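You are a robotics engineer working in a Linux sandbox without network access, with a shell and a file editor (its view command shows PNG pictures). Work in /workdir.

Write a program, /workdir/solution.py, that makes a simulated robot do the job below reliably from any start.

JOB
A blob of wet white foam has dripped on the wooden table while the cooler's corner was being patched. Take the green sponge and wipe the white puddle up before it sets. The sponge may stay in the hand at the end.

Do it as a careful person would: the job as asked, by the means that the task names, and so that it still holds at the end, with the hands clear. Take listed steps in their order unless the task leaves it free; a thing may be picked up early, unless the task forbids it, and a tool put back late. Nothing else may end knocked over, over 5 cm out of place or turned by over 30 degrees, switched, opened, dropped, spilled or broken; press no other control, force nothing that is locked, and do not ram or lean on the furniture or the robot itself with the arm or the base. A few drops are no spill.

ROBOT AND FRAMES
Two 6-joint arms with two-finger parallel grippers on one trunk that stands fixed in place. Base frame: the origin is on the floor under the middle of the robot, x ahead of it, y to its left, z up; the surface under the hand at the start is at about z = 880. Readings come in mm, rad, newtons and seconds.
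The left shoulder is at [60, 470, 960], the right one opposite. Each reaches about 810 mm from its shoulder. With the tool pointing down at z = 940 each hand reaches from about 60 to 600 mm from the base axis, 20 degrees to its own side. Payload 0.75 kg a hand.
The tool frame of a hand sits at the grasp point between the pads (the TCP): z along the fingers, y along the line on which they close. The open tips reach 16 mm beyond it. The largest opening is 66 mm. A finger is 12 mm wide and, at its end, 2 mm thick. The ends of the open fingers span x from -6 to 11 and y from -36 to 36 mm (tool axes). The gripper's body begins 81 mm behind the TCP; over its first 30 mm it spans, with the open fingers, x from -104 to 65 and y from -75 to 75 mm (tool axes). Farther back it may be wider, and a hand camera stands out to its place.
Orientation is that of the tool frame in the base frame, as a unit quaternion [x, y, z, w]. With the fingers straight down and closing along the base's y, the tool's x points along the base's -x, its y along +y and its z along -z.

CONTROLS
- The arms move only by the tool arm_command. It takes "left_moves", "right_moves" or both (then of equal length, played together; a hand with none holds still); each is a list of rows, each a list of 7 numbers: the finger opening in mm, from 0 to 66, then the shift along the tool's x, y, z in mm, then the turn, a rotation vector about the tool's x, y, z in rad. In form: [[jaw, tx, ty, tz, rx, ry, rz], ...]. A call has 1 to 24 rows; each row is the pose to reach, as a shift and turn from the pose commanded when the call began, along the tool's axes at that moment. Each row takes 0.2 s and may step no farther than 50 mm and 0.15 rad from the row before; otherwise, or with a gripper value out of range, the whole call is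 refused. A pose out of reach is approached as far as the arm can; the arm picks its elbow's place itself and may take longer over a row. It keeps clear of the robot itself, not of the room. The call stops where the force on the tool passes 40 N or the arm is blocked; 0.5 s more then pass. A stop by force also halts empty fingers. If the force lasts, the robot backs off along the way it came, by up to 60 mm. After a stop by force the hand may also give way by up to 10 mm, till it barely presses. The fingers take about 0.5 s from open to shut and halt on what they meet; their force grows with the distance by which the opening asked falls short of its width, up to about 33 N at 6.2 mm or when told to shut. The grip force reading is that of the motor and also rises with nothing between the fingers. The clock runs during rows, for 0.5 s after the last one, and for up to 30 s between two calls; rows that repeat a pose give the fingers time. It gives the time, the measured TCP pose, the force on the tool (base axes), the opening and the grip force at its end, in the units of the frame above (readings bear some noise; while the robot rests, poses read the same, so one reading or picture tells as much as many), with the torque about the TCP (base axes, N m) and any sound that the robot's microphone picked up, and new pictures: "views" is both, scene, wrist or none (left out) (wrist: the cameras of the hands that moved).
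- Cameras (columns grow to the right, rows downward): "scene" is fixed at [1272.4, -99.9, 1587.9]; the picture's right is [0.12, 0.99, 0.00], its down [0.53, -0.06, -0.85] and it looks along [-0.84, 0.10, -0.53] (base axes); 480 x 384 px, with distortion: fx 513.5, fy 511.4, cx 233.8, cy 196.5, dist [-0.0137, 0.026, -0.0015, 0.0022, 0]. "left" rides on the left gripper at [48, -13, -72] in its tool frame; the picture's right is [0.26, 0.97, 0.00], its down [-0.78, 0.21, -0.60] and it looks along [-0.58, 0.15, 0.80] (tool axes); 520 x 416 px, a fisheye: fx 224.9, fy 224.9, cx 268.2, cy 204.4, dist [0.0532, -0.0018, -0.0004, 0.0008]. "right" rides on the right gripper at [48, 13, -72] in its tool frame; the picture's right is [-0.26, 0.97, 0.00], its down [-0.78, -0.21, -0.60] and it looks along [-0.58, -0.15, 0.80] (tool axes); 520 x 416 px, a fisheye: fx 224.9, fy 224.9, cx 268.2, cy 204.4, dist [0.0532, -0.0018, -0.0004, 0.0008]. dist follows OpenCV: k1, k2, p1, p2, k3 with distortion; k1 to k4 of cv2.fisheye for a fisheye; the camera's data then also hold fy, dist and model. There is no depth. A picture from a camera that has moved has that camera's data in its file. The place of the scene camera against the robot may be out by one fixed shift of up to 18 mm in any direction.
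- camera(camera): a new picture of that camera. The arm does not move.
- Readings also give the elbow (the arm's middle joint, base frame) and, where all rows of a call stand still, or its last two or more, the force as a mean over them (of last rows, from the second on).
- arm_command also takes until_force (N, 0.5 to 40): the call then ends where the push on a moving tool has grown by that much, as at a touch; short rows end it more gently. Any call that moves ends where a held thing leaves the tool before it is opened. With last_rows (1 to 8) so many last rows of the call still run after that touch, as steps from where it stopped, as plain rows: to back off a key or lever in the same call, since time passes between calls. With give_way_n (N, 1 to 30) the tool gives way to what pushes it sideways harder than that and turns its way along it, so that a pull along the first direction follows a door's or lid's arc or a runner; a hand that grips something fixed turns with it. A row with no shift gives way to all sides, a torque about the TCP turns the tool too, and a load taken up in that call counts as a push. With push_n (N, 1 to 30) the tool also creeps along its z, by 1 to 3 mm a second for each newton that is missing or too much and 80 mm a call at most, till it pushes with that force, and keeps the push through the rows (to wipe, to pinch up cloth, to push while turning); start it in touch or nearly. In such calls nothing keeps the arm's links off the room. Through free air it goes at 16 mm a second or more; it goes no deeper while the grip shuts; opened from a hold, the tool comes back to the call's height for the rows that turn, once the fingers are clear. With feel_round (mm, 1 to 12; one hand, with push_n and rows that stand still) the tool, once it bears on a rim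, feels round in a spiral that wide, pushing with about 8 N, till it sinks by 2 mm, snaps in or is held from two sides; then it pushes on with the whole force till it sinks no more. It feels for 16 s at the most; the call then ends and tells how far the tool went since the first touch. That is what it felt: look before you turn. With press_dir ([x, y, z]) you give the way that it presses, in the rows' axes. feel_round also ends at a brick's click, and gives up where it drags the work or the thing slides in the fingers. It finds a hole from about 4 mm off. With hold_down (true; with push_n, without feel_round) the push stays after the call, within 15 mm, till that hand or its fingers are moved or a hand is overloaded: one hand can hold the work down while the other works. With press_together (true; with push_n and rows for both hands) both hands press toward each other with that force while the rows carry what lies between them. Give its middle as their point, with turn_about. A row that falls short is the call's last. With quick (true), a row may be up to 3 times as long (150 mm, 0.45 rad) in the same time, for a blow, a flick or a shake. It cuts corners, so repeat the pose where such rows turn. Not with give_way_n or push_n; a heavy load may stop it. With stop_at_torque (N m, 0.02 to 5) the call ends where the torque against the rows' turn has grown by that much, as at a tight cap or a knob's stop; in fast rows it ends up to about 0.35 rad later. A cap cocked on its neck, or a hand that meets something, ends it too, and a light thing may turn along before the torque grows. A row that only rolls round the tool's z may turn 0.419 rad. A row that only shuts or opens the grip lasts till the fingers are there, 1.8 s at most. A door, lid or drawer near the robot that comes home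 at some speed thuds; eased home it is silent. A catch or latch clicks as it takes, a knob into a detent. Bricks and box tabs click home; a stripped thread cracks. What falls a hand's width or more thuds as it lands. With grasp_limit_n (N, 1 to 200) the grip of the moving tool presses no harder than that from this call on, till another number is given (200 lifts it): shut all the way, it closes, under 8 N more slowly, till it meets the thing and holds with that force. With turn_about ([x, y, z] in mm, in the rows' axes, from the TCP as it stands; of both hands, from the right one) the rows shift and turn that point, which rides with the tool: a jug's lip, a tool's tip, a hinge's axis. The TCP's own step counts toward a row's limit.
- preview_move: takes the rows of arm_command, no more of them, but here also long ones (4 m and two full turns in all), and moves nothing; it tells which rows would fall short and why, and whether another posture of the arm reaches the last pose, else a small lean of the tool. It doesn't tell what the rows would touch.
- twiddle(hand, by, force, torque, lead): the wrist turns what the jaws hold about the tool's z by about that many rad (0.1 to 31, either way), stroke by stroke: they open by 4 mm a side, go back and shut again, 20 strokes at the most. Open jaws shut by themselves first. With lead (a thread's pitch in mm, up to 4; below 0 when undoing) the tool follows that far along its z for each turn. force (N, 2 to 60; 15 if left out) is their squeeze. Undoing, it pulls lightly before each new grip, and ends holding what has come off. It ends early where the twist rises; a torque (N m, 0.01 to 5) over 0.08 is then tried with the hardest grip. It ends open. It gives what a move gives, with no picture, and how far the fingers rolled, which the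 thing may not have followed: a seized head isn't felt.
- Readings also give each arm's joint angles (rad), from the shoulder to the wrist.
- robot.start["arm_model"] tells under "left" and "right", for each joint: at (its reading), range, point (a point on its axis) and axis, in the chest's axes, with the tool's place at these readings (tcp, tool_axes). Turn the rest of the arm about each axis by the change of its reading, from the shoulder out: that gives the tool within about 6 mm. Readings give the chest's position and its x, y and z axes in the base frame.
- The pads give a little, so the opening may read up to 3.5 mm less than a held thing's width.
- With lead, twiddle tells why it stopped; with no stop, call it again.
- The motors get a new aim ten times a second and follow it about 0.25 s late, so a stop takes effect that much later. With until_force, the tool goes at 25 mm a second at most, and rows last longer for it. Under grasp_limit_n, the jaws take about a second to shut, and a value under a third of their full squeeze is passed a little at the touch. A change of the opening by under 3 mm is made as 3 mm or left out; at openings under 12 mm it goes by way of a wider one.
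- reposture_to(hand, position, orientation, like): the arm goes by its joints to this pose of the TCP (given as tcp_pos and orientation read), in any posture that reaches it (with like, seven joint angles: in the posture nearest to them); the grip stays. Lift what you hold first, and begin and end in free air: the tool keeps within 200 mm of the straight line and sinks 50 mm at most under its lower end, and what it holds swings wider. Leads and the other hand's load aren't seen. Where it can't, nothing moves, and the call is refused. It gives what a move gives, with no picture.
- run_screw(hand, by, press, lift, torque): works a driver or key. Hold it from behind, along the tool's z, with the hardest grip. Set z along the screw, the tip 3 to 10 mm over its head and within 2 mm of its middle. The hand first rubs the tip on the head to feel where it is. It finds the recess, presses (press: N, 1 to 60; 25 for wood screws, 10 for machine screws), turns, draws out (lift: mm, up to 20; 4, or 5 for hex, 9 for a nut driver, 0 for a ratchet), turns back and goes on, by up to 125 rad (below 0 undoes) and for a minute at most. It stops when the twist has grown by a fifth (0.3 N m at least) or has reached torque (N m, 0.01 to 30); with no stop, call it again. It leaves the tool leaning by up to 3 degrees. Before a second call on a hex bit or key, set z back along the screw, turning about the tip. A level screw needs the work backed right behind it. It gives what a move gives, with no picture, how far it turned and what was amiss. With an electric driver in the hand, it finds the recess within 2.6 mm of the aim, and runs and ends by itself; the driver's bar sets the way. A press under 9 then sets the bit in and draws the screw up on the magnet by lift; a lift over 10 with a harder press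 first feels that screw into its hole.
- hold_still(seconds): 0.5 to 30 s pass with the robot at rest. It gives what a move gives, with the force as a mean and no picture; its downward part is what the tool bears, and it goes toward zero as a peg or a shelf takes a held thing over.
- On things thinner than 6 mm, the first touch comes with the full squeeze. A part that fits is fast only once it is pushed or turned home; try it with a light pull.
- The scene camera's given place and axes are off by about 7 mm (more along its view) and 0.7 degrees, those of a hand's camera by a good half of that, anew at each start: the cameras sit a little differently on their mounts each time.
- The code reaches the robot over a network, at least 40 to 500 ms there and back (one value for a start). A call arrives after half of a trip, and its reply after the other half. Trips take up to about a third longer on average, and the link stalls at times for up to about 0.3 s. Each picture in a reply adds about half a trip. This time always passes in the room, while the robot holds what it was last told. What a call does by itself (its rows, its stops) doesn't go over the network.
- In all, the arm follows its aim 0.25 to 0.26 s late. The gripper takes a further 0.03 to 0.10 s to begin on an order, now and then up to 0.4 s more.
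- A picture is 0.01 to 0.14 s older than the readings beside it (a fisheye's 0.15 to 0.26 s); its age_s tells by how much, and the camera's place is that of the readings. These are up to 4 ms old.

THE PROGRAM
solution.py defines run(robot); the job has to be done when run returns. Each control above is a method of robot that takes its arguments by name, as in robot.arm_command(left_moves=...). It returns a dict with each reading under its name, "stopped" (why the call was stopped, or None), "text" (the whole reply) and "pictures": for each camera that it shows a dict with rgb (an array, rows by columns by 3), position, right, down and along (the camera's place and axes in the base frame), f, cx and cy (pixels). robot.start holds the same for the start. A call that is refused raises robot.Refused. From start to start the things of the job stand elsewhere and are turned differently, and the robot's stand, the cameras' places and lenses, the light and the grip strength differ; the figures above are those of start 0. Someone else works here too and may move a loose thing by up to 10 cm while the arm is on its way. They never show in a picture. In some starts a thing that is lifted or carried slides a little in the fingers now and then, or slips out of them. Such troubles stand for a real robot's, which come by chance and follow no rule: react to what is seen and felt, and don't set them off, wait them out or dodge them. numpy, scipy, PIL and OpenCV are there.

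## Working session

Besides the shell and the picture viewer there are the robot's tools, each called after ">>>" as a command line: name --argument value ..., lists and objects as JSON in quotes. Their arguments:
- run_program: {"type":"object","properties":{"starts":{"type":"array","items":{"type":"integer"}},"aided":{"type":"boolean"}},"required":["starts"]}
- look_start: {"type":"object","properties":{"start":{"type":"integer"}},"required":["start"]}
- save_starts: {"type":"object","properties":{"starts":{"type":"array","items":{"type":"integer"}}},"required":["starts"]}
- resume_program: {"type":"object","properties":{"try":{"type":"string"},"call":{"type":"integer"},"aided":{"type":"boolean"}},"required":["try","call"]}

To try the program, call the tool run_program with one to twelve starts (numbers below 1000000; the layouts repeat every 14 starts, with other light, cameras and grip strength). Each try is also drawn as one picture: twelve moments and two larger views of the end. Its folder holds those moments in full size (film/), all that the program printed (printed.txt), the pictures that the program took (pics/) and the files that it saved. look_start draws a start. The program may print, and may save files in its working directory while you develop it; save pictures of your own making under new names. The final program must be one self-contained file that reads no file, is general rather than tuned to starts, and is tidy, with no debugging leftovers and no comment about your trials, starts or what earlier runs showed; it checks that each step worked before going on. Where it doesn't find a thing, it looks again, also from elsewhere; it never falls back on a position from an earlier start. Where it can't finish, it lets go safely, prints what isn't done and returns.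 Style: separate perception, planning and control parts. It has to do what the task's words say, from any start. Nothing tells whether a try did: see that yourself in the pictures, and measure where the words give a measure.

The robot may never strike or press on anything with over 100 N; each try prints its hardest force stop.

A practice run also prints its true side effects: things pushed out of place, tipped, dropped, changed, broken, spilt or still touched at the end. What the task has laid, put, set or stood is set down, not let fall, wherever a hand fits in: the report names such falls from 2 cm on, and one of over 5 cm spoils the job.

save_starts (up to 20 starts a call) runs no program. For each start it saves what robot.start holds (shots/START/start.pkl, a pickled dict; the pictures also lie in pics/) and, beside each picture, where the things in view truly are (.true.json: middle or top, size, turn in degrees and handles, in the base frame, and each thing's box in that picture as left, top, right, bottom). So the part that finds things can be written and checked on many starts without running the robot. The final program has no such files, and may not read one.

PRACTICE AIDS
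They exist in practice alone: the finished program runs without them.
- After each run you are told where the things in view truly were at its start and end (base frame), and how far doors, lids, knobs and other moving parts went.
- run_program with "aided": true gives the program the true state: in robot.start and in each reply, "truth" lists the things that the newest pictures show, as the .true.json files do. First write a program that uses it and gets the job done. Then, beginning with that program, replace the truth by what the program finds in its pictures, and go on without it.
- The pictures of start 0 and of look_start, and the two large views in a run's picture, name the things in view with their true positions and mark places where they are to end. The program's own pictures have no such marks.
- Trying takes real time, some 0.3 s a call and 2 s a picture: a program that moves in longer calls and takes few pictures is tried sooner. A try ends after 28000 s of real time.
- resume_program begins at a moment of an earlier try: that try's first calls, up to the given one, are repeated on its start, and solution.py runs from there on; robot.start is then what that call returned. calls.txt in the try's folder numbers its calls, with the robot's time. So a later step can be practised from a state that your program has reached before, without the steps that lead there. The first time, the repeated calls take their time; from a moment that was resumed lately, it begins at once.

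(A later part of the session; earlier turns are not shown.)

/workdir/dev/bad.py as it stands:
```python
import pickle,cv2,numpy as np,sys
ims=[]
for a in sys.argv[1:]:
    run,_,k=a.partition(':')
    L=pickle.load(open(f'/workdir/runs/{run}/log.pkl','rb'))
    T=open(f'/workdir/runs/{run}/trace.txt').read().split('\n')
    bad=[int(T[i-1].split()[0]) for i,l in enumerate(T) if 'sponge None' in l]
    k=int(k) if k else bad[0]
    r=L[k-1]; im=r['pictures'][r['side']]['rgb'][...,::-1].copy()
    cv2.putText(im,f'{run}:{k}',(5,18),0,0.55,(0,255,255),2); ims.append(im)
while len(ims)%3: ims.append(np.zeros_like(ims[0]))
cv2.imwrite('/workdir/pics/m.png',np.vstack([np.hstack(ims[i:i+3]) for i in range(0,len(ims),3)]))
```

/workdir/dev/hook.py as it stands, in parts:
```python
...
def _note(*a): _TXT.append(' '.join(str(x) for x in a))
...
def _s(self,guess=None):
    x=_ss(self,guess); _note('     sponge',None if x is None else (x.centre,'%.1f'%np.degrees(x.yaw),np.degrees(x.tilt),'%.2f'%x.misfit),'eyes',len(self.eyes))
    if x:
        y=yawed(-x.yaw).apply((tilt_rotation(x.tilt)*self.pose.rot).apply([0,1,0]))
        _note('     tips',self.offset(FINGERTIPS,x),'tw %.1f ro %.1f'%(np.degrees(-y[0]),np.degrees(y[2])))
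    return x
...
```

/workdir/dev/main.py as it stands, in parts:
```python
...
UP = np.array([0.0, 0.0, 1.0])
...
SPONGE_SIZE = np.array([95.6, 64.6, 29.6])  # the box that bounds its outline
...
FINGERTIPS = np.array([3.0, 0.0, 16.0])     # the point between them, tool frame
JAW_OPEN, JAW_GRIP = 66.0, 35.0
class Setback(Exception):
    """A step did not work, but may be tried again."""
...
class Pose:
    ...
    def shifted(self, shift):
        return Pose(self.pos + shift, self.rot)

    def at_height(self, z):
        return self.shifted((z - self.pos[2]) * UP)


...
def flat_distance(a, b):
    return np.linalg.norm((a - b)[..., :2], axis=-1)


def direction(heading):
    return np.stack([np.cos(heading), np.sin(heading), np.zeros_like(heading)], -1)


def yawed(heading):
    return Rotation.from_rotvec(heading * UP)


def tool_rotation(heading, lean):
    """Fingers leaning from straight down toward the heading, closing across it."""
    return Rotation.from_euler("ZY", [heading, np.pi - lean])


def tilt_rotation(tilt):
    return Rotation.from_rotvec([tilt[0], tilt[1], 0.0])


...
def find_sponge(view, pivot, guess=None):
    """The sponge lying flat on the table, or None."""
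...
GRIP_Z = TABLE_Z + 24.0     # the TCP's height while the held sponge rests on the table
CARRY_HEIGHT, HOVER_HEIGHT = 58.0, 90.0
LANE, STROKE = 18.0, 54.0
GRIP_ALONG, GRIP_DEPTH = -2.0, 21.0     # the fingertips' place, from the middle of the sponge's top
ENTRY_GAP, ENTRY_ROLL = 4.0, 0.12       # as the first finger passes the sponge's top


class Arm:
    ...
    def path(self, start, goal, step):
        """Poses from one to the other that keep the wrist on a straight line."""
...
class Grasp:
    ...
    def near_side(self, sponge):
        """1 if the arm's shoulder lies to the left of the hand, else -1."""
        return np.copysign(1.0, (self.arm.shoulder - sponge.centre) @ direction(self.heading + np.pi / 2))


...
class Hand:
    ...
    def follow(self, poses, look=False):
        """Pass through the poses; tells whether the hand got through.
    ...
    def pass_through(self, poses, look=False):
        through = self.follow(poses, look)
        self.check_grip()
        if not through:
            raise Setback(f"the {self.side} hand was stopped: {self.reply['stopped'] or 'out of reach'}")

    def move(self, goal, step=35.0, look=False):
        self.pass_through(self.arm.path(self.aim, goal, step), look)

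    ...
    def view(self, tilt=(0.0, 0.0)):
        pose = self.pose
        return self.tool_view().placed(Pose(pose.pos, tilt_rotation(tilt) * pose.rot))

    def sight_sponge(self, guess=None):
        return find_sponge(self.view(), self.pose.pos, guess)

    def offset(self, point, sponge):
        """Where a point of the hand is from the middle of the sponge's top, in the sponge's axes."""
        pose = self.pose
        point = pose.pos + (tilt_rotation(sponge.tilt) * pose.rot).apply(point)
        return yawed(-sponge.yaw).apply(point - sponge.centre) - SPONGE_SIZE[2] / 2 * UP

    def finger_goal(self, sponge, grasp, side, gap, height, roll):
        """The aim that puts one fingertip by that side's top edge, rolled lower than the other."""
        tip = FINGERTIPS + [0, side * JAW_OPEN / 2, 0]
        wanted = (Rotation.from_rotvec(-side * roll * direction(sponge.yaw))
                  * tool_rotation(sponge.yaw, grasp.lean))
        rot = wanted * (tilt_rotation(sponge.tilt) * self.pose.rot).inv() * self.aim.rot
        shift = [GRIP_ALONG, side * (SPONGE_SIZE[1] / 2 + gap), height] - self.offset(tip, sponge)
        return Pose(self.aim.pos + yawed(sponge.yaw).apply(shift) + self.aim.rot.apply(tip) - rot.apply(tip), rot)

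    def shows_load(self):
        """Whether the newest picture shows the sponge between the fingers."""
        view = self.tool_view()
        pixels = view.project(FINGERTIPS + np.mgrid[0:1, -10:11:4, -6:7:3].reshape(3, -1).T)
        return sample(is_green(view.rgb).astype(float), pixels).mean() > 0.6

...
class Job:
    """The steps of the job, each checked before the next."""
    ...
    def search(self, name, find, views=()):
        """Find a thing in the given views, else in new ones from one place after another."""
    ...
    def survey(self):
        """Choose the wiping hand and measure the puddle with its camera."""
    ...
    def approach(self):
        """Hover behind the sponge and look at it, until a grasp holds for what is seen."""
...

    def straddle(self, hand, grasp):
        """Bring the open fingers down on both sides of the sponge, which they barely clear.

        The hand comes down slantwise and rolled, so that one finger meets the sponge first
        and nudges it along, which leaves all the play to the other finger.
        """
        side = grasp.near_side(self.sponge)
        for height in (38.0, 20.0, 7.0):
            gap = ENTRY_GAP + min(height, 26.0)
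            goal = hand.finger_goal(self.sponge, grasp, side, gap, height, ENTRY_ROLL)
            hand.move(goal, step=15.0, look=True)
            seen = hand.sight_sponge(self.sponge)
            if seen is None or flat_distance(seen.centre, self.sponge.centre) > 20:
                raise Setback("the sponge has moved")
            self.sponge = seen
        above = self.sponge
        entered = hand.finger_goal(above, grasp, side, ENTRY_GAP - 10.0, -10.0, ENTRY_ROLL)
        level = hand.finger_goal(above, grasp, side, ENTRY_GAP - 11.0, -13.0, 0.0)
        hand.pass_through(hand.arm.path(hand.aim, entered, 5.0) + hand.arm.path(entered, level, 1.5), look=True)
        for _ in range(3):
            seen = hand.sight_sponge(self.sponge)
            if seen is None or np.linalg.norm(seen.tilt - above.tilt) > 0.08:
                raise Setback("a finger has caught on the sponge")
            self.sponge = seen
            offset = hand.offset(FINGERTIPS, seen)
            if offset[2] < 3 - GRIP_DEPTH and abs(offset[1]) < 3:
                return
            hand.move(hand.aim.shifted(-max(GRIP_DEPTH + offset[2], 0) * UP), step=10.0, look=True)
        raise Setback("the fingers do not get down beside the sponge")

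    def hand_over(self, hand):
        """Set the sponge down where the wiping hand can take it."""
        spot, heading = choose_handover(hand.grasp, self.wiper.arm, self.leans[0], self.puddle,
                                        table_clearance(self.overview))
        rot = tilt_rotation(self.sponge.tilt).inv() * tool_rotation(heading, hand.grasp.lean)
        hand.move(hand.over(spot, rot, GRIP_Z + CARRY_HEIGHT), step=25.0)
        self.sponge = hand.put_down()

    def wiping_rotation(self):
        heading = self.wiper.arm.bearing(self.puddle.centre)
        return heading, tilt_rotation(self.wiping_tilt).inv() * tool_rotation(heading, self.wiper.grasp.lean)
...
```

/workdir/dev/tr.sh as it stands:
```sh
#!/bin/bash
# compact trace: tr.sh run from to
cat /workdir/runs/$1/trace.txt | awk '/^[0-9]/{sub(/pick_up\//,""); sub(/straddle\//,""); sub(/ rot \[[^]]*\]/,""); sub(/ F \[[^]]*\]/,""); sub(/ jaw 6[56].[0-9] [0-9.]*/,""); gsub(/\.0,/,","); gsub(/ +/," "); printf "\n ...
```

>>> run_program --starts '[1,10,11,14]' --aided true

```text
start 1: the program ran to its end; ended at 183 s after 98 calls; force stops 0; side effects: sponge was laid on the spill, not wiped over it; picture: runs/021_start1/film.png
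truly, at the start (base frame, mm): sponge middle [381.0, -150.0, 896.0]; sanding block middle [700.0, -200.0, 895.0], turned -80.0 degrees
truly, at the end (base frame, mm): sponge middle [361.0, -111.0, 896.0]; sanding block middle [700.0, -200.0, 895.0], turned -80.0 degrees
truly, parts that move: cooler latch turns from 0 (shut) to 90 (open) degrees: -0 at the start, -0 to -0 on the way, -0 at the end; drain end carrying handle turns from 0 (shut) to 168 (open) degrees: -0 at the start, -0 to -0 on the way, -0 at the end
35:1 52:1 [46 the fingers do not get down beside the sponge] 52:1 35:1 52:1
calls 98 t 183.4

start 10: the program ran to its end; ended at 76 s after 41 calls; force stops 0; side effects: sponge was laid on the spill, not wiped over it; picture: runs/021_start10/film.png
truly, at the start (base frame, mm): sponge middle [486.0, -186.0, 896.0]
truly, at the end (base frame, mm): sponge middle [382.0, -203.0, 896.0]; sanding block middle [600.0, -250.0, 895.0], turned -80.0 degrees; crumb of old foam middle [625.0, -10.0, 883.0], turned 30.0 degrees; bench brush middle [708.0, -15.0, 903.0], turned -86.0 degrees; cotton rag middle [611.0, -500.0, 881.0], its own corners [[540.0, -400.0, 881.0], [527.0, -587.0, 882.0], [677.0, -592.0, 888.0], [687.0, -410.0, 883.0]], 95% lying open; cooler latch middle [654.0, 312.0, 944.0], turned to -0.0 degrees (shut 0.0, open 90.0); plastic spreader middle [814.0, -188.0, 884.0], turned 28.0 degrees; clear zip bag middle [778.0, -345.0, 882.0]
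truly, parts that move: cooler latch turns from 0 (shut) to 90 (open) degrees: -0 at the start, -0 to -0 on the way, -0 at the end; drain end carrying handle turns from 0 (shut) to 168 (open) degrees: -0 at the start, -0 to -0 on the way, -0 at the end
[8 a finger has caught on the sponge] [14 a finger has caught on the sponge] [21 a finger has caught on the sponge] [27 a finger has caught on the sponge] [33 a finger has caught on the sponge] [39 a finger has caught on the sponge]
calls 40 t 76.0

start 11: the program crashed; ended at 65 s after 33 calls; force stops 0; side effects: sponge was laid on the spill, not wiped over it; picture: runs/021_start11/film.png
truly, at the start (base frame, mm): sponge middle [534.0, -96.0, 896.0]; sanding block middle [650.0, -200.0, 895.0], turned -80.0 degrees; crumb of old foam middle [675.0, 40.0, 883.0], turned 30.0 degrees
truly, at the end (base frame, mm): sponge middle [568.0, -91.0, 896.0]; sanding block middle [650.0, -200.0, 895.0], turned -80.0 degrees; crumb of old foam middle [675.0, 40.0, 883.0], turned 30.0 degrees; bench brush middle [758.0, 35.0, 903.0], turned -86.0 degrees; plastic spreader middle [864.0, -138.0, 884.0], turned 28.0 degrees; hanging loop middle [734.0, 187.0, 883.0]; clear zip bag middle [828.0, -295.0, 882.0]; marker pen middle [963.0, 19.0, 889.0], turned -138.0 degrees; cooler latch middle [705.0, 362.0, 944.0], turned to -0.0 degrees (shut 0.0, open 90.0)
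truly, parts that move: cooler latch turns from 0 (shut) to 90 (open) degrees: -0 at the start, -0 to -0 on the way, -0 at the end; drain end carrying handle turns from 0 (shut) to 168 (open) degrees: -0 at the start, -0 to -0 on the way, -0 at the end
calls 33 t 64.6
Traceback (most recent call last):
  File "solution.py", line 992, in run
    try: _run(_Spy(robot))
         ~~~~^^^^^^^^^^^^^
  File "solution.py", line 1008, in _run
    try: job.pick_up()
         ~~~~~~~~~~~^^
  File "solution.py", line 802, in pick_up
    grasp = self.approach()
  File "solution.py", line 817, in approach
    grasp = choose_grasp(self.arms, self.wiper.arm, self.sponge, self.leans)
  File "solution.py", line 517, in choose_grasp
    raise Failure("the sponge lies out of reach")
<run_path>.Failure: the sponge lies out of reach

start 14: the program crashed; ended at 57 s after 26 calls; force stops 0; side effects: sponge tipped; sponge was laid on the spill, not wiped over it; picture: runs/021_start14/film.png
truly, at the start (base frame, mm): sponge middle [389.0, -62.0, 896.0]; crumb of old foam middle [725.0, 90.0, 883.0], turned 30.0 degrees
truly, at the end (base frame, mm): sponge middle [381.0, -41.0, 913.0]; cotton rag middle [711.0, -400.0, 881.0], its own corners [[640.0, -300.0, 881.0], [627.0, -487.0, 882.0], [777.0, -492.0, 888.0], [787.0, -310.0, 883.0]], 95% lying open
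truly, parts that move: cooler latch turns from 0 (shut) to 90 (open) degrees: -0 at the start, -0 to -0 on the way, -0 at the end; drain end carrying handle turns from 0 (shut) to 168 (open) degrees: -0 at the start, -0 to -0 on the way, -0 at the end
calls 23 t 56.8
Traceback (most recent call last):
  File "solution.py", line 992, in run
    try: _run(_Spy(robot))
         ~~~~^^^^^^^^^^^^^
  File "solution.py", line 1008, in _run
    try: job.pick_up()
         ~~~~~~~~~~~^^
  File "solution.py", line 802, in pick_up
    grasp = self.approach()
  File "solution.py", line 825, in approach
    self.sponge = seen or self.search("sponge", lambda view: find_sponge(view, view.eye))
                          ~~~~~~~~~~~^^^^^^^^^^^^^^^^^^^^^^^^^^^^^^^^^^^^^^^^^^^^^^^^^^^^
  File "solution.py", line 768, in search
    raise Failure(f"the {name} is nowhere to be seen")
<run_path>.Failure: the sponge is nowhere to be seen
```

```bash
cd /workdir; for s in 1 10 11 14; do dev/tr.sh 021_start$s 5 12 | sed -e 's/aim \[[^]]*\]//; s/straddle//'; done
```

```text
5 13.2 r approach  err [-2.3 -4.3 1.2] T [381, -150, 896.0] 912.0 sp '20.4', ([ 0.2, -0.2]), '0.14')  tips [-49.5 -8.6 67.1] tw 1.4 ro 0.1
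6 15.3 r   err [-4.6 -2.5 1. ] T [381, -150, 896.0] 912.0 sp '380.7', ([ 0.4, -1.2]), '0.18')  tips [ -2.7 -27.2 43.2] tw 0.0 ro 6.5
7 16.9 r   err [-0.7 1.1 6.8] T [381, -150, 896.0] 912.0 sp '380.7', ([ 0.3, -1.1]), '0.18')  tips [ 4.3 -21.4 30.2] tw 0.4 ro 7.4
8 18.3 r   err [1.1 0.8 7.2] T [381, -150, 896.0] 912.0 sp '380.6', ([ 0.6, -0.5]), '0.21')  tips [ 0.2 -11.5 10.9] tw -0.3 ro 7.3
9 21.6 r   err [-0.6 -2.6 2.3] T [379, -146, 896.0] 912.0 sp '379.2', ([0.3, 0.1]), '0.32')  tips [ -4.5 0.6 -19.1] tw 1.2 ro -0.3
10 23.4 r set_jaw  err [-0.2 -2.2 3.8] jaw 33.8 8.9 STOP stopped in row 2 (right hand): the held thing left the tool; the comma T [379, -145, 897.0] 913.0
11 24.6 r set_jaw  err [-0.2 -1.7 4. ] jaw 33.8 8.6 T [379, -145, 897.0] 913.0
12 26.3 r pick_up  err [ -1.3 -2.4 -13.3] jaw 33.7 8.7 T [378, -145, 937.0] 957.0

5 14.9 r   err [ 0.4 -0.2 -17. ] T [486, -186, 896.0] 912.0 sp '-22.0', ([-1.7, -0.2]), '0.14')  tips [ -6.7 -28.9 41.3] tw -0.0 ro 6.3
6 16.1 r   err [-1.6 0. -3. ] T [486, -186, 896.0] 912.0 sp '-22.0', ([-1.7, -0.1]), '0.13')  tips [ -3.6 -23.6 38. ] tw 0.4 ro 8.3
7 17.7 r   err [-1.3 -4.9 -6.4] T [486, -186, 896.0] 912.0 sp '-22.2', ([-1.5, 0. ]), '0.21')  tips [ 0.5 -14.6 8.4] tw -0.5 ro 6.8
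8 21.0 r   err [ 0.2 -5.3 -4.5] T [489, -179, 903.0] 928.0 sponge None 
9 22.6 r recover/rise  err [ -0.8 -3.8 -28.9] T [484, -189, 896.0] 912.0
10 23.8 r approach  err [ 2.8 0.2 -20.1] T [484, -189, 896.0] 912.0 sp '-21.6', ([-1.4, -0.6]), '0.12')  tips [-36.4 -17. 48.1] tw -0.7 ro -3.7
11 25.5 r   err [ 0.3 0.2 -18.6] T [484, -189, 896.0] 912.0 sp '-21.6', ([-1.8, -0.1]), '0.13')  tips [ -5.1 -29.7 41.9] tw -0.1 ro 6.3
12 26.7 r   err [-0.3 -0.2 -2.2] T [484, -189, 896.0] 912.0 sp '-21.8', ([-1.6, -0.1]), '0.12')  tips [ -2.6 -23.7 40.2] tw 0.7 ro 8.5

5 13.8 r approach  err [ 0.3 -0.6 -0.7] T [534, -96, 896.0] 912.0 sp '94.8', ([-0.8, -1.9]), '0.17')  tips [-34.2 18.2 65.1] tw -1.4 ro -1.7
6 15.7 r   err [ 4. -0.9 -4.5] T [534, -96, 896.0] 912.0 sp '94.4', ([-0.5, -2.1]), '0.18')  tips [-2.1 27.6 39. ] tw 0.7 ro -6.7
7 17.3 r   err [2.4 0.3 5.8] T [534, -96, 896.0] 912.0 sp '94.5', ([-0.7, -2.2]), '0.18')  tips [-0.4 25.1 33.9] tw 0.3 ro -7.6
8 18.8 r   err [-2.3 -1.2 -0.3] T [534, -96, 896.0] 912.0 sp '94.7', ([-1. , -2.6]), '0.31')  tips [-3.1 16. 4.3] tw -0.2 ro -6.8
9 22.0 r   err [-0.5 2.1 3.6] T [542, -93, 897.0] 916.0 sp '94.0', ([-0.4, -7.3]), '0.90')  tips [ -0.5 -1.1 -11.2] tw 0.7 ro -5.5
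10 23.9 r recover/rise  err [ 0.7 1. -19.8] T [539, -94, 896.0] 912.0
11 25.2 r approach  err [ 0.1 1.7 -12.7] T [539, -94, 896.0] 912.0 sp '93.9', ([-0.5, -2.2]), '0.23')  tips [-38.1 21. 53.9] tw 1.1 ro -0.2
12 26.9 r   err [ 2. -2. -15.7] T [539, -94, 896.0] 912.0 sp '93.7', ([-0.6, -2.1]), '0.16')  tips [-6.9 29.3 38.9] tw -0.1 ro -6.7

5 13.2 r approach  err [-0.7 -2.6 1.6] T [389, -62, 896.0] 912.0 sp '13.0', ([ 5.5, -0.2]), '0.11')  tips [-60.9 10.6 71.3] tw -1.6 ro 5.4
6 15.6 r   err [-2.3 0.5 4. ] T [389, -62, 896.0] 912.0 sp '13.4', ([ 5.4, -1.4]), '0.21')  tips [ 0.9 -24.2 47.1] tw -0.3 ro 6.6
7 17.1 r   err [-0.8 2.3 7.3] T [389, -62, 896.0] 912.0 sp '13.7', ([ 5.2, -1. ]), '0.21')  tips [ 1.1 -22.5 26.7] tw 0.0 ro 7.2
8 18.7 r   err [0.7 0.7 7.3] T [389, -62, 896.0] 912.0 sp '13.5', ([ 5.2, -0.4]), '0.26')  tips [ -1.3 -12.1 10.7] tw 0.0 ro 6.9
9 22.1 r   err [-1.3 -0.6 2.6] T [381, -41, 913.0] 945.0 sponge None 
10 24.2 r recover/rise  err [ -0.6 0.5 -18.4] T [381, -41, 913.0] 945.0
11 25.4 r approach  err [ 1.4 0.7 -10.1] T [381, -41, 913.0] 945.0 sponge None 
12 28.5 r approach/search/all_views/make_room  err [ 0.5 1.1 -8.5] T [381, -41, 913.0] 945.0
```

```bash
cd /workdir; dev/tr.sh 021_start10 12 40 | sed -e 's/aim \[[^]]*\]//; s/straddle//' | grep -v approach; dev/tr.sh 021_start11 13 33 | sed -e 's/aim \[[^]]*\]//; s/straddle//' | grep -v approach; python dev/bad.py 021_start10:7 021_start10:8 021_start11:9
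```

```text
12 26.7 r   err [-0.3 -0.2 -2.2] T [484, -189, 896.0] 912.0 sp '-21.8', ([-1.6, -0.1]), '0.12')  tips [ -2.6 -23.7 40.2] tw 0.7 ro 8.5
13 28.1 r   err [-0.1 -6.3 -7.7] T [484, -189, 896.0] 912.0 sp '-22.0', ([-1.5, -0. ]), '0.15')  tips [ 1. -16.4 5.7] tw -0.4 ro 6.6
14 31.4 r   err [ 0.1 -5.8 -5. ] T [486, -182, 899.0] 918.0 sp '-21.7', ([ 6. , -2.8]), '0.36')  tips [ -1.9 1.3 -12.2] tw -0.2 ro 8.5
15 33.1 r recover/rise  err [ -0.3 -2.6 -27.6] T [485, -184, 928.0] 955.0
18 38.0 r   err [ -0.3 -0.3 -12.1] T [386, -205, 896.0] 912.0 sp '-21.5', ([-2.2, -0.6]), '0.13')  tips [ -5.4 -28.9 43.1] tw -0.5 ro 5.9
19 39.2 r   err [-0.7 -1.3 -0.5] T [386, -205, 896.0] 912.0 sp '-21.8', ([-1.8, -0.6]), '0.13')  tips [ -1.6 -24.4 35.4] tw 0.6 ro 8.6
20 40.5 r   err [-0.8 -6.2 -6.4] T [386, -205, 896.0] 912.0 sp '-21.9', ([-1.6, -0.7]), '0.13')  tips [ -0. -15.8 5.3] tw -0.3 ro 6.7
21 43.7 r   err [ 0.8 -5.1 -5. ] T [393, -190, 910.0] 943.0 sponge None 
22 45.4 r recover/rise  err [ 0.3 -3.7 -21.9] T [387, -204, 896.0] 912.0
24 48.2 r   err [ 0.4 0.7 -13. ] T [387, -204, 896.0] 912.0 sp '-22.0', ([-2. , -0.7]), '0.13')  tips [ -5. -29.7 42.7] tw 0.4 ro 5.6
25 49.4 r   err [-0.2 0.1 -1. ] T [387, -204, 896.0] 912.0 sp '-22.0', ([-1.9, -0.7]), '0.13')  tips [ -1.7 -23.6 36.4] tw 0.3 ro 8.6
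26 50.7 r   err [-1.9 -5.6 -6.4] T [387, -204, 896.0] 912.0 sp '-22.1', ([-1.5, -0.7]), '0.14')  tips [ -0.8 -17.1 5.1] tw -0.3 ro 6.7
27 54.0 r   err [-0.5 -5.3 -4.5] T [390, -196, 904.0] 930.0 sponge None 
28 55.6 r recover/rise  err [ 0.9 -4.1 -21.9] T [384, -203, 896.0] 912.0
30 58.5 r   err [ 0.2 0.2 -12.3] T [384, -203, 896.0] 912.0 sp '-21.8', ([-2. , -0.8]), '0.13')  tips [ -4.9 -29.2 42.4] tw 0.5 ro 6.1
31 59.7 r   err [-0.6 -1. -2.2] T [384, -203, 896.0] 912.0 sp '-21.8', ([-1.7, -0.7]), '0.13')  tips [ -1.6 -24.3 34.5] tw 0.1 ro 8.8
32 61.0 r   err [-0.9 -6. -6. ] T [384, -203, 896.0] 912.0 sp '-22.0', ([-1.6, -0.7]), '0.14')  tips [ -0.2 -15.8 7. ] tw -0.2 ro 6.6
33 64.2 r   err [ 0.6 -5.9 -4.8] T [388, -195, 903.0] 928.0 sponge None 
34 65.9 r recover/rise  err [ -0.3 -2.9 -20.8] T [383, -203, 896.0] 912.0
36 68.6 r   err [ 1.1 -0.6 -12.5] T [383, -203, 896.0] 912.0 sp '-22.9', ([-2. , -0.9]), '0.13')  tips [ -3.5 -29.2 42.4] tw 0.5 ro 6.1
37 69.9 r   err [ 0.1 -2.3 -1.1] T [383, -203, 896.0] 912.0 sp '-22.9', ([-1.9, -0.7]), '0.13')  tips [ -1.9 -25. 35.8] tw -0.1 ro 8.4
38 71.1 r   err [-2. -6.7 -5.7] T [383, -203, 896.0] 912.0 sp '-23.1', ([-1.5, -0.8]), '0.13')  tips [ -2.1 -16.2 6.6] tw -0.1 ro 6.6
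39 74.4 r   err [-0.1 -5.6 -5.3] T [386, -196, 902.0] 926.0 sponge None 
40 76.0 r recover/rise  err [ 1.3 -2.9 -21.2] T [382, -203, 896.0] 912.0

13 28.4 r   err [-1.2 -3.1 1.8] T [539, -94, 896.0] 912.0 sp '93.9', ([-0.7, -2.2]), '0.18')  tips [-3. 26.9 41. ] tw 0.0 ro -8.1
14 30.0 r   err [-3.2 0. 0.3] T [539, -94, 896.0] 912.0 sp '94.0', ([-0.8, -2.7]), '0.24')  tips [ 1.8 12.6 8.7] tw 0.1 ro -7.7
15 33.3 r   err [-2.2 2.2 2.5] T [547, -93, 896.0] 912.0 sp '94.5', ([-0.8, -2.5]), '0.36')  tips [ 0.5 -0.8 -11.4] tw -0.6 ro -0.1
16 34.5 r   err [-1.1 2.3 1.2] T [548, -93, 896.0] 912.0 sponge None 
17 36.3 r recover/rise  err [ -2.3 1.1 -24.8] T [548, -93, 896.0] 912.0
19 39.4 r   err [ 1.3 1.6 -17.6] T [548, -93, 896.0] 912.0 sp '94.0', ([-0.5, -2.1]), '0.19')  tips [-4.2 29.1 42.7] tw 0.2 ro -6.9
20 40.8 r   err [0.7 1.3 1.4] T [548, -93, 896.0] 912.0 sp '94.1', ([-0.6, -2.2]), '0.23')  tips [-2. 24.1 43. ] tw -0.2 ro -8.7
21 42.5 r   err [-2.1 3.1 0.5] T [548, -93, 896.0] 912.0 sp '94.3', ([-0.8, -2.8]), '0.24')  tips [ 0.4 13.7 9.5] tw -0.0 ro -7.4
22 45.9 r   err [-2. 1.7 2.1] T [556, -92, 896.0] 912.0 sp '96.9', ([-0.8, -2.5]), '0.31')  tips [ -3.2 -0.3 -12.9] tw -2.6 ro 0.4
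23 47.1 r   err [-0.3 2.2 5.7] T [557, -92, 896.0] 912.0 sp '97.0', ([-0.9, -2.6]), '0.30')  tips [ -3.3 -0.4 -16.2] tw -2.9 ro -0.0
24 48.4 r   err [-0. 2.5 4.7] T [558, -92, 896.0] 912.0 sponge None 
25 50.4 r recover/rise  err [ 1.1 0.9 -17.8] T [558, -92, 896.0] 912.0
27 53.5 r   err [ 4.6 -0.3 -16.5] T [558, -92, 896.0] 912.0 sp '95.3', ([-0.5, -2. ]), '0.16')  tips [-6. 29.2 44.3] tw 0.6 ro -7.0
28 54.9 r   err [ 1.9 -1.7 -1.5] T [558, -92, 896.0] 912.0 sp '95.4', ([-0.6, -2. ]), '0.17')  tips [-2.7 26.6 38. ] tw -0.1 ro -8.4
29 56.6 r   err [-2.2 0.9 1.4] T [558, -92, 896.0] 912.0 sp '95.6', ([-0.8, -2.5]), '0.25')  tips [ 1.3 15.3 13.2] tw 0.1 ro -7.8
30 60.0 r   err [-1.2 2.5 2.8] T [565, -91, 896.0] 912.0 sp '95.8', ([-0.7, -2.3]), '0.43')  tips [ 0.2 -1.2 -12.5] tw -0.7 ro 0.1
31 61.3 r   err [0.3 2.7 6. ] T [568, -91, 896.0] 912.0 sp '97.2', ([-0.9, -2.9]), '0.60')  tips [ 0.9 -1.5 -16.8] tw -2.1 ro -0.7
32 62.5 r   err [0.5 2.8 6.5] T [568, -91, 896.0] 912.0 sponge None 
33 64.6 r recover/rise  err [ 2.5 3.1 -18.2] REACH T [568, -91, 896.0] 912.0Traceback (most recent call last): File "solution.py", line 992, in run try: _run(_Spy(robot)) ~~~~
```

View /workdir/pics/m.png

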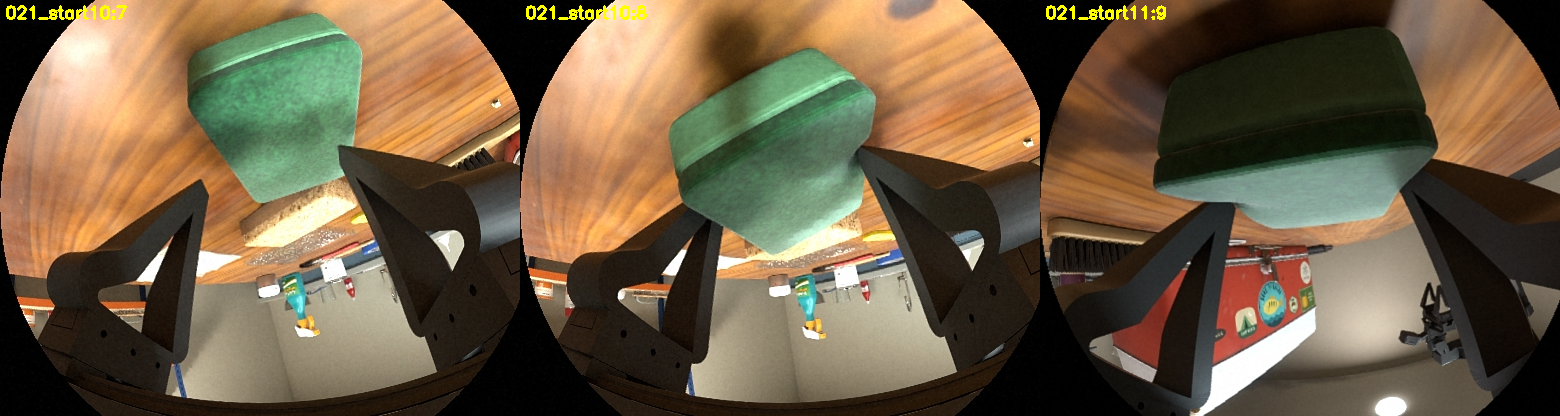

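```bash
cd /workdir; python - <<'E'
s=open('dev/main.py').read()
a=s.index("    def straddle(self"); b=s.index("    def hand_over(self")
s=s[:a]+'''    def straddle(self, hand, grasp):
        """Bring the open fingers down on both sides of the sponge, which they barely clear.

        The hand is rolled, so that one finger can be laid against the sponge first.
        That leaves all the play to the other finger as the hand rolls back.
        """
        side = grasp.near_side(self.sponge)

        def goal(gap, height, roll=ENTRY_ROLL):
            return hand.finger_goal(self.sponge, grasp, side, gap, height, roll)

        def go(*stages):
            poses = [hand.aim]
            for pose, step in stages:
                poses += hand.arm.path(poses[-1], pose, step)
            hand.pass_through(poses[1:], look=True)
            seen = hand.sight_sponge(self.sponge)
            if seen is None or flat_distance(seen.centre, self.sponge.centre) > 20:
                raise Setback("the sponge has moved or tilted")
            self.sponge = seen
            return hand.finger_place(seen, side)[1:]

        for stage in ((22.0, 38.0), (17.0, 19.0), (8.0, 6.0)):
            gap, height = go((goal(*stage), 12.0))
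        self.flat = self.sponge
        for _ in range(4):
            gap, height = go((goal(min(gap, 4.0), -3.0), 5.0), (goal(-1.0, -3.0), 5.0))
            if gap < 1.8:
                break
        if not (-2.5 < gap < 1.8 and height < 1.0):
            raise Setback("the first finger does not get to the sponge's side")
        height = min(height, -3.0)
        gap, height = go((goal(gap - 3.0, height, 0.13), 1.5), (goal(gap - 4.0, height - 4.0, 0.0), 2.0))
        if np.linalg.norm(self.sponge.tilt - self.flat.tilt) > 0.06 or abs(gap) > 3.0:
            raise Setback("a finger has caught on the sponge")
        for _ in range(3):
            hand.move(hand.aim.shifted(-(GRIP_DEPTH + height) * UP), step=8.0)
            height = hand.offset(FINGERTIPS, self.sponge)[2]
            if height < 2.5 - GRIP_DEPTH:
                return
        raise Setback("the fingers do not get down beside the sponge")

'''+s[b:]
a=s.index("    def finger_goal(self"); b=s.index("    def shows_load(self")
s=s[:a]+'''    def finger_place(self, sponge, side):
        """How far a fingertip is along, outside and above the sponge's top edge on its side."""
        return self.offset(fingertip(side), sponge) * [1, side, 1] - [0, SPONGE_SIZE[1] / 2, 0]

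    def finger_goal(self, sponge, grasp, side, gap, height, roll):
        """The aim that puts one fingertip by that side's top edge, rolled lower than the other."""
        wanted = (Rotation.from_rotvec(-side * roll * direction(sponge.yaw))
                  * tool_rotation(sponge.yaw, grasp.lean))
        rot = wanted * (tilt_rotation(sponge.tilt) * self.pose.rot).inv() * self.aim.rot
        shift = ([GRIP_ALONG, gap, height] - self.finger_place(sponge, side)) * [1, side, 1]
        tip = self.aim.pos + self.aim.rot.apply(fingertip(side)) + yawed(sponge.yaw).apply(shift)
        return Pose(tip - rot.apply(fingertip(side)), rot)

'''+s[b:]
s=s.replace('''def tilt_rotation(tilt):''','''def fingertip(side):
    """The tip of the open left (1) or right (-1) finger, tool frame."""
    return FINGERTIPS + [0, side * JAW_OPEN / 2, 0]


def tilt_rotation(tilt):''')
s=s.replace("ENTRY_GAP, ENTRY_ROLL = 4.0, 0.12       # as the first finger passes the sponge's top\n","ENTRY_ROLL = 0.27\n")
s=s.replace("GRIP_ALONG, GRIP_DEPTH = -2.0, 21.0","GRIP_ALONG, GRIP_DEPTH = -1.0, 21.0")
open('dev/main.py','w').write(s)
h=open('dev/hook.py').read()
h=h.replace("""_note('     tips',self.offset(FINGERTIPS,x),""","""_note('     A',self.finger_place(x,1 if y[2]<0 else -1),""")
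open('dev/hook.py','w').write(h)
E
cat > dev/x3.py <<'E'


def _run(robot):
    job=Job(robot)
    job.sponge=job.search("sponge", lambda view: find_sponge(view, view.eye), job.overview)
    job.puddle=job.search("puddle", find_puddle, job.overview)
    job.survey(); out=[]
    try:
      for k in range(3):
        grasp=job.approach(); hand=job.hands[grasp.arm.side]
        try:
            job.straddle(hand,grasp); hand.follow([hand.aim],look=True); hand.sight_sponge(job.sponge)
            out.append('ok%d'%[x for x in hand.reply['truth'] if x['name']=='sponge'][0]['top_z'])
        except Setback as s: out.append(f'[{len(_LOG)} {s}]')
        hand.move(hand.aim.at_height(GRIP_Z+HOVER_HEIGHT),step=14.0)
    except Failure as f: out.append(str(f))
    print(*out)
E
cat dev/main.py dev/hook.py dev/x3.py > solution.py; python -c "import ast;ast.parse(open('solution.py').read())"
```

```text
(no output)
```

>>> run_program --starts '[10,11,14,8,12]' --aided true

```text
start 10: the program ran to its end; ended at 59 s after 33 calls; force stops 0; side effects: sponge was laid on the spill, not wiped over it; picture: runs/022_start10/film.png
truly, at the start (base frame, mm): sponge middle [486.0, -186.0, 896.0]
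truly, at the end (base frame, mm): sponge middle [491.0, -168.0, 934.0]; sanding block middle [600.0, -250.0, 895.0], turned -80.0 degrees; crumb of old foam middle [625.0, -10.0, 883.0], turned 30.0 degrees; bench brush middle [708.0, -15.0, 903.0], turned -86.0 degrees; plastic spreader middle [814.0, -188.0, 884.0], turned 28.0 degrees; clear zip bag middle [778.0, -345.0, 882.0]; cotton rag middle [611.0, -500.0, 881.0], its own corners [[540.0, -400.0, 881.0], [527.0, -587.0, 882.0], [677.0, -592.0, 888.0], [687.0, -410.0, 883.0]], 95% lying open; hanging loop middle [684.0, 137.0, 883.0]; cooler latch middle [654.0, 312.0, 944.0], turned to -0.0 degrees (shut 0.0, open 90.0)
truly, parts that move: cooler latch turns from 0 (shut) to 90 (open) degrees: -0 at the start, -0 to -0 on the way, -0 at the end; drain end carrying handle turns from 0 (shut) to 168 (open) degrees: -0 at the start, -0 to -0 on the way, -0 at the end
ok912 ok912 ok912
calls 33 t 58.6

start 11: the program ran to its end; ended at 64 s after 34 calls; force stops 0; side effects: sponge was laid on the spill, not wiped over it; picture: runs/022_start11/film.png
truly, at the start (base frame, mm): sponge middle [534.0, -96.0, 896.0]; sanding block middle [650.0, -200.0, 895.0], turned -80.0 degrees; crumb of old foam middle [675.0, 40.0, 883.0], turned 30.0 degrees
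truly, at the end (base frame, mm): sponge middle [556.0, -93.0, 896.0]; sanding block middle [650.0, -200.0, 895.0], turned -80.0 degrees; crumb of old foam middle [675.0, 40.0, 883.0], turned 30.0 degrees; bench brush middle [758.0, 35.0, 903.0], turned -86.0 degrees; plastic spreader middle [864.0, -138.0, 884.0], turned 28.0 degrees; hanging loop middle [734.0, 187.0, 883.0]; clear zip bag middle [828.0, -295.0, 882.0]; marker pen middle [963.0, 19.0, 889.0], turned -138.0 degrees; cooler latch middle [705.0, 362.0, 944.0], turned to -0.0 degrees (shut 0.0, open 90.0)
truly, parts that move: cooler latch turns from 0 (shut) to 90 (open) degrees: -0 at the start, -0 to -0 on the way, -0 at the end; drain end carrying handle turns from 0 (shut) to 168 (open) degrees: -0 at the start, -0 to -0 on the way, -0 at the end
ok912 ok912 ok912
calls 34 t 64.1

start 14: the program ran to its end; ended at 62 s after 30 calls; force stops 0; side effects: sponge tipped; sponge on the floor; sponge was laid on the spill, not wiped over it; picture: runs/022_start14/film.png
truly, at the start (base frame, mm): sponge middle [389.0, -62.0, 896.0]; crumb of old foam middle [725.0, 90.0, 883.0], turned 30.0 degrees
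truly, at the end (base frame, mm): cotton rag middle [711.0, -400.0, 881.0], its own corners [[640.0, -300.0, 881.0], [627.0, -487.0, 882.0], [777.0, -492.0, 888.0], [787.0, -310.0, 883.0]], 95% lying open
truly, parts that move: cooler latch turns from 0 (shut) to 90 (open) degrees: -0 at the start, -0 to -0 on the way, -0 at the end; drain end carrying handle turns from 0 (shut) to 168 (open) degrees: -0 at the start, -0 to -0 on the way, -0 at the end
ok912 the sponge is nowhere to be seen
calls 27 t 61.3

start 8: the program ran to its end; ended at 71 s after 36 calls; force stops 0; side effects: sponge was laid on the spill, not wiped over it; picture: runs/022_start8/film.png
truly, at the start (base frame, mm): sponge middle [369.0, -49.0, 896.0]; sanding block middle [650.0, -250.0, 895.0], turned -80.0 degrees; cooler latch middle [705.0, 312.0, 944.0], turned to -0.0 degrees (shut 0.0, open 90.0)
truly, at the end (base frame, mm): sponge middle [386.0, -37.0, 896.0]; sanding block middle [650.0, -250.0, 895.0], turned -80.0 degrees; bench brush middle [758.0, -15.0, 903.0], turned -86.0 degrees; cooler latch middle [705.0, 312.0, 944.0], turned to -0.0 degrees (shut 0.0, open 90.0)
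truly, parts that move: cooler latch turns from 0 (shut) to 90 (open) degrees: -0 at the start, -0 to -0 on the way, -0 at the end; drain end carrying handle turns from 0 (shut) to 168 (open) degrees: -0 at the start, -0 to -0 on the way, -0 at the end
ok912 ok912 ok912
calls 35 t 70.4

start 12: the program ran to its end; ended at 70 s after 33 calls; force stops 0; side effects: sponge was laid on the spill, not wiped over it; picture: runs/022_start12/film.png
truly, at the start (base frame, mm): sponge middle [387.0, -265.0, 896.0]; sanding block middle [650.0, -250.0, 895.0], turned -80.0 degrees; cotton rag middle [661.0, -500.0, 881.0], its own corners [[590.0, -400.0, 881.0], [577.0, -587.0, 882.0], [727.0, -592.0, 888.0], [737.0, -410.0, 883.0]], 95% lying open
truly, at the end (base frame, mm): sponge middle [396.0, -268.0, 896.0]; sanding block middle [650.0, -250.0, 895.0], turned -80.0 degrees; cotton rag middle [661.0, -500.0, 881.0], its own corners [[590.0, -400.0, 881.0], [577.0, -587.0, 882.0], [727.0, -592.0, 888.0], [737.0, -410.0, 883.0]], 95% lying open; bench brush middle [758.0, -15.0, 903.0], turned -86.0 degrees; cooler latch middle [704.0, 312.0, 944.0], turned to -0.0 degrees (shut 0.0, open 90.0)
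truly, parts that move: cooler latch turns from 0 (shut) to 90 (open) degrees: -0 at the start, -0 to -0 on the way, -0 at the end; drain end carrying handle turns from 0 (shut) to 168 (open) degrees: -0 at the start, -0 to -0 on the way, -0 at the end
ok912 ok912 ok912
calls 33 t 70.2
```

```bash
cd /workdir; for s in 10 11 14 8 12; do dev/tr.sh 022_start$s 5 16 | sed -e 's/aim \[[^]]*\]//; s/straddle//; s/T \[\([0-9]*\), \(-*[0-9]*\), [0-9.]*\]/T \1 \2/' | awk '/approach/{n++} n<2'; done
```

```text
5 15.3 r go  err [ 0.9 -0.8 -17.3] T 486 -186 912.0 sp '-22.2', ([-1.9, 0.3]), '0.14')  A [-5.5 22.1 36.3] tw -0.2 ro 14.3
6 16.6 r go  err [-0.4 -1.3 -4.6] T 486 -186 912.0 sp '-22.2', ([-1.6, 0.4]), '0.13')  A [-1.4 17.4 30.9] tw 0.1 ro 16.6
7 18.1 r go  err [-0.9 -5.6 -5.5] T 486 -186 912.0 sp '-22.3', ([-1.4, 0.3]), '0.13')  A [ 0.7 12.4 5.2] tw 0.2 ro 15.5
8 19.7 r go  err [-0.7 -5.7 -7. ] T 486 -185 912.0 sp '-22.6', ([-1.3, 0.3]), '0.18')  A [-0.8 0.1 -4.5] tw 0.4 ro 15.4
9 22.8 r go  err [-0.2 -5.5 -7.6] T 488 -182 912.0 sp '-23.6', ([-1.4, -0.3]), '0.17')  A [-0.6 -0.8 -7.2] tw 0.4 ro 0.4
10 23.9 r   err [ 2.7 -2.9 -1.4] T 490 -179 912.0
11 24.6 r   err [ 2.5 -2.4 -2.3] T 490 -178 912.0
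12 25.6 r  err [ 2.4 -2.5 -2.8] T 490 -178 912.0 sp '-22.6', ([-1.3, -0.3]), '0.23')  A [ -0.3 -0.3 -22.6] tw -0.5 ro 0.6
13 27.7 r  err [ 0.9 -3.8 -27.1] T 489 -181 912.0
14 28.9 r approach  err [ 4.2 0.3 -19.5] T 489 -181 912.0 sp '158.9', ([-1.3, -0.4]), '0.10')  A [ 35. -46.2 46.8] tw 2.6 ro -3.5
15 30.6 r go  err [ 0.8 2. -18.7] T 489 -181 912.0 sp '-21.4', ([-1.8, 0.2]), '0.14')  A [-5.5 21.3 36.4] tw 0.1 ro 14.4
16 31.9 r go  err [ 0.6 -0.5 -6.9] T 489 -181 912.0 sp '-21.4', ([-1.6, 0.4]), '0.14')  A [ 0.1 18.6 29.8] tw 0.4 ro 16.7

5 13.8 r approach  err [ 0.4 -0.7 -1.3] T 534 -96 912.0 sp '94.5', ([-0.6, -2. ]), '0.16')  A [-33.2 19.2 63.8] tw -1.4 ro -1.6
6 15.9 r go  err [ 4.3 -0.3 -17.1] T 534 -96 912.0 sp '94.3', ([-0.7, -1.9]), '0.22')  A [-1.2 19.5 23.7] tw 0.7 ro -13.9
7 17.3 r go  err [ 3.2 0.6 -15.5] T 534 -96 912.0 sp '94.7', ([-0.9, -2.2]), '0.18')  A [-0.7 18.5 20.2] tw 0.1 ro -15.5
8 18.7 r go  err [-2.1 0. 1.2] T 534 -96 912.0 sp '94.5', ([-0.9, -2. ]), '0.19')  A [-1. 13. 21.9] tw 0.4 ro -16.5
9 21.1 r go  err [-3.1 0.8 1.2] T 535 -96 912.0 sp '94.6', ([-1.2, -2.5]), '0.32')  A [ 0.3 0.6 -3.8] tw -0.3 ro -16.1
10 24.4 r go  err [-1.3 2.3 2.2] T 540 -95 912.0 sp '94.2', ([-0.9, -2.6]), '0.28')  A [ 1. 1.4 -8.2] tw 0.2 ro 0.1
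11 25.6 r   err [-0.6 2.4 9.9] T 540 -95 912.0
12 26.5 r   err [0.1 2.2 7.7] T 542 -95 912.0
13 27.7 r  err [0. 2.2 6.4] T 542 -95 912.0 sponge None 
14 29.9 r  err [ 0.3 1.1 -24.5] T 539 -95 912.0
5 13.3 r approach  err [-1. -3. 1.2] T 389 -62 912.0 sp '12.9', ([ 5.5, -0.4]), '0.12')  A [-61.9 -9.4 67.9] tw -1.4 ro 5.4
6 15.9 r go  err [-0.4 2. 6.3] T 389 -62 912.0 sp '13.9', ([ 4.7, -1.2]), '0.19')  A [ 3.7 16.3 48.1] tw -0.6 ro 14.6
7 17.6 r go  err [-0.8 1.6 6.6] T 389 -62 912.0 sp '14.3', ([ 4.9, -1. ]), '0.22')  A [ 1.1 17. 18.9] tw -0.1 ro 15.5
8 19.2 r go  err [0.7 0.8 7.1] T 389 -62 912.0 sp '14.2', ([ 5.1, -0.6]), '0.20')  A [-0.2 9.6 6. ] tw -0.2 ro 15.8
9 21.0 r go  err [-0.4 -1.4 2.2] T 389 -62 912.0 sp '14.1', ([ 5. , -0.3]), '0.31')  A [-3.6 1. -8.2] tw 0.1 ro 14.8
10 24.4 r go  err [-0.2 -0.9 3.3] T 389 -57 912.0 sp '12.1', ([5.6, 0. ]), '0.34')  A [ -2.6 -0.6 -15.3] tw 1.6 ro 0.7
11 25.4 r   err [ 0.4 -0.3 5.7] T 389 -57 912.0
12 26.3 r   err [1. 1. 7.1] T 389 -55 912.0
13 27.4 r  err [0.8 0.9 6.7] T 389 -55 912.0 sp '12.9', ([5.4, 0. ]), '0.41')  A [ -1.9 -0.3 -20.7] tw 0.7 ro 0.9
14 29.6 r  err [ -0.7 1.2 -18.6] T 388 -50 963.0
5 13.1 r survey/measure_puddle  err [-2. 0.6 2.4] T 369 -49 912.0 puddle [([547.1, -10. , 880. ]), ([548. , -5.5, 880. ])] -> [548.4 -3.1 880. ] [1.6 0.1]
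6 16.6 r approach  err [ 2.9 2.8 -12.2] T 369 -49 912.0 sp '119.9', ([ 2.3, -1.8]), '0.17')  A [-18. 33.6 59.6] tw 1.0 ro -1.7
7 18.5 r go  err [ 2.6 -0.4 -11.5] T 369 -49 912.0 sp '119.8', ([ 2. , -1.9]), '0.16')  A [-5.8 24.8 38.6] tw 0.2 ro -14.8
8 20.1 r go  err [ 1.8 -0.9 6.6] T 369 -49 912.0 sp '120.1', ([ 1.7, -2.1]), '0.17')  A [-0.6 16.8 36.2] tw -0.5 ro -17.2
9 22.0 r go  err [-3. -1.5 3.3] T 369 -49 912.0 sp '120.0', ([ 1.5, -2.1]), '0.45')  A [ 1.2 12.5 2. ] tw 0.5 ro -15.0
10 24.0 r go  err [-1.7 -0.6 3.1] T 372 -47 912.0 sp '121.6', ([ 1.5, -2.4]), '0.32')  A [-0.4 0.6 -3.4] tw -1.4 ro -15.5
11 27.4 r go  err [-1.2 0.2 3.5] T 375 -44 912.0 sp '120.8', ([ 2.2, -1.8]), '0.39')  A [ 0.3 -0.1 -7.9] tw 0.5 ro -0.3
12 28.9 r   err [0.1 1.4 8.1] T 376 -43 912.0
13 29.8 r   err [0.3 1.3 7.9] T 377 -43 912.0
14 31.0 r  err [0.4 1.1 6.8] T 377 -43 912.0 sp '119.6', ([ 1.5, -1.5]), '0.43')  A [ 1.1 0.7 -21.2] tw 1.8 ro 0.3
15 33.6 r  err [ 0.2 1.2 -19.9] T 375 -44 912.0
5 14.8 r go  err [1.1 0.2 6. ] T 387 -265 912.0 sp '65.7', ([-2.2, -0.7]), '0.13')  A [-1.1 20.5 46.7] tw 0.7 ro -16.1
6 17.0 r go  err [1.1 1.1 4.8] T 387 -265 912.0 sp '65.5', ([-2.1, -1. ]), '0.19')  A [ 1. 18.4 18.8] tw 0.0 ro -15.7
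7 18.7 r go  err [0.5 1.4 5.5] T 387 -265 912.0 sp '65.3', ([-2.2, -0.8]), '0.16')  A [-0.9 9.5 5.8] tw 0.3 ro -15.1
8 21.1 r go  err [-1.9 0.4 1.6] T 387 -265 912.0 sp '65.3', ([-2.3, -0.5]), '0.21')  A [-3.2 1.5 -6.4] tw 0.0 ro -14.4
9 24.6 r go  err [-2.3 0.8 2. ] T 389 -265 912.0 sp '64.4', ([-2.3, -0.5]), '0.35')  A [ -4.1 0.4 -11.2] tw 0.7 ro -0.4
10 26.1 r   err [1.1 1.9 5.9] T 391 -265 912.0
11 27.2 r   err [1.7 2.1 6.6] T 391 -265 912.0
12 28.5 r  err [1.4 1.8 5.9] T 391 -265 912.0 sp '63.8', ([-2.4, -0.2]), '0.42')  A [ -2.2 0.3 -21.1] tw 1.4 ro -0.3
13 31.1 r  err [-1.1 0.3 -9.5] T 390 -265 912.0
14 32.6 r approach  err [ 1.8 1.4 -2.4] T 390 -265 912.0 sp '62.8', ([-2.6, -0.2]), '0.12')  A [-45.9 10.7 59.8] tw 1.7 ro -0.6
15 35.0 r go  err [1.4 0.8 0.6] T 390 -265 912.0 sp '62.4', ([-2.2, -0.8]), '0.18')  A [-0.2 20.2 41.8] tw 1.0 ro -16.0
16 36.6 r go  err [-0.1 1.9 6.1] T 390 -265 912.0 sp '62.1', ([-2.3, -1.1]), '0.17')  A [ 0.5 19.8 25.1] tw 0.5 ro -16.1
```

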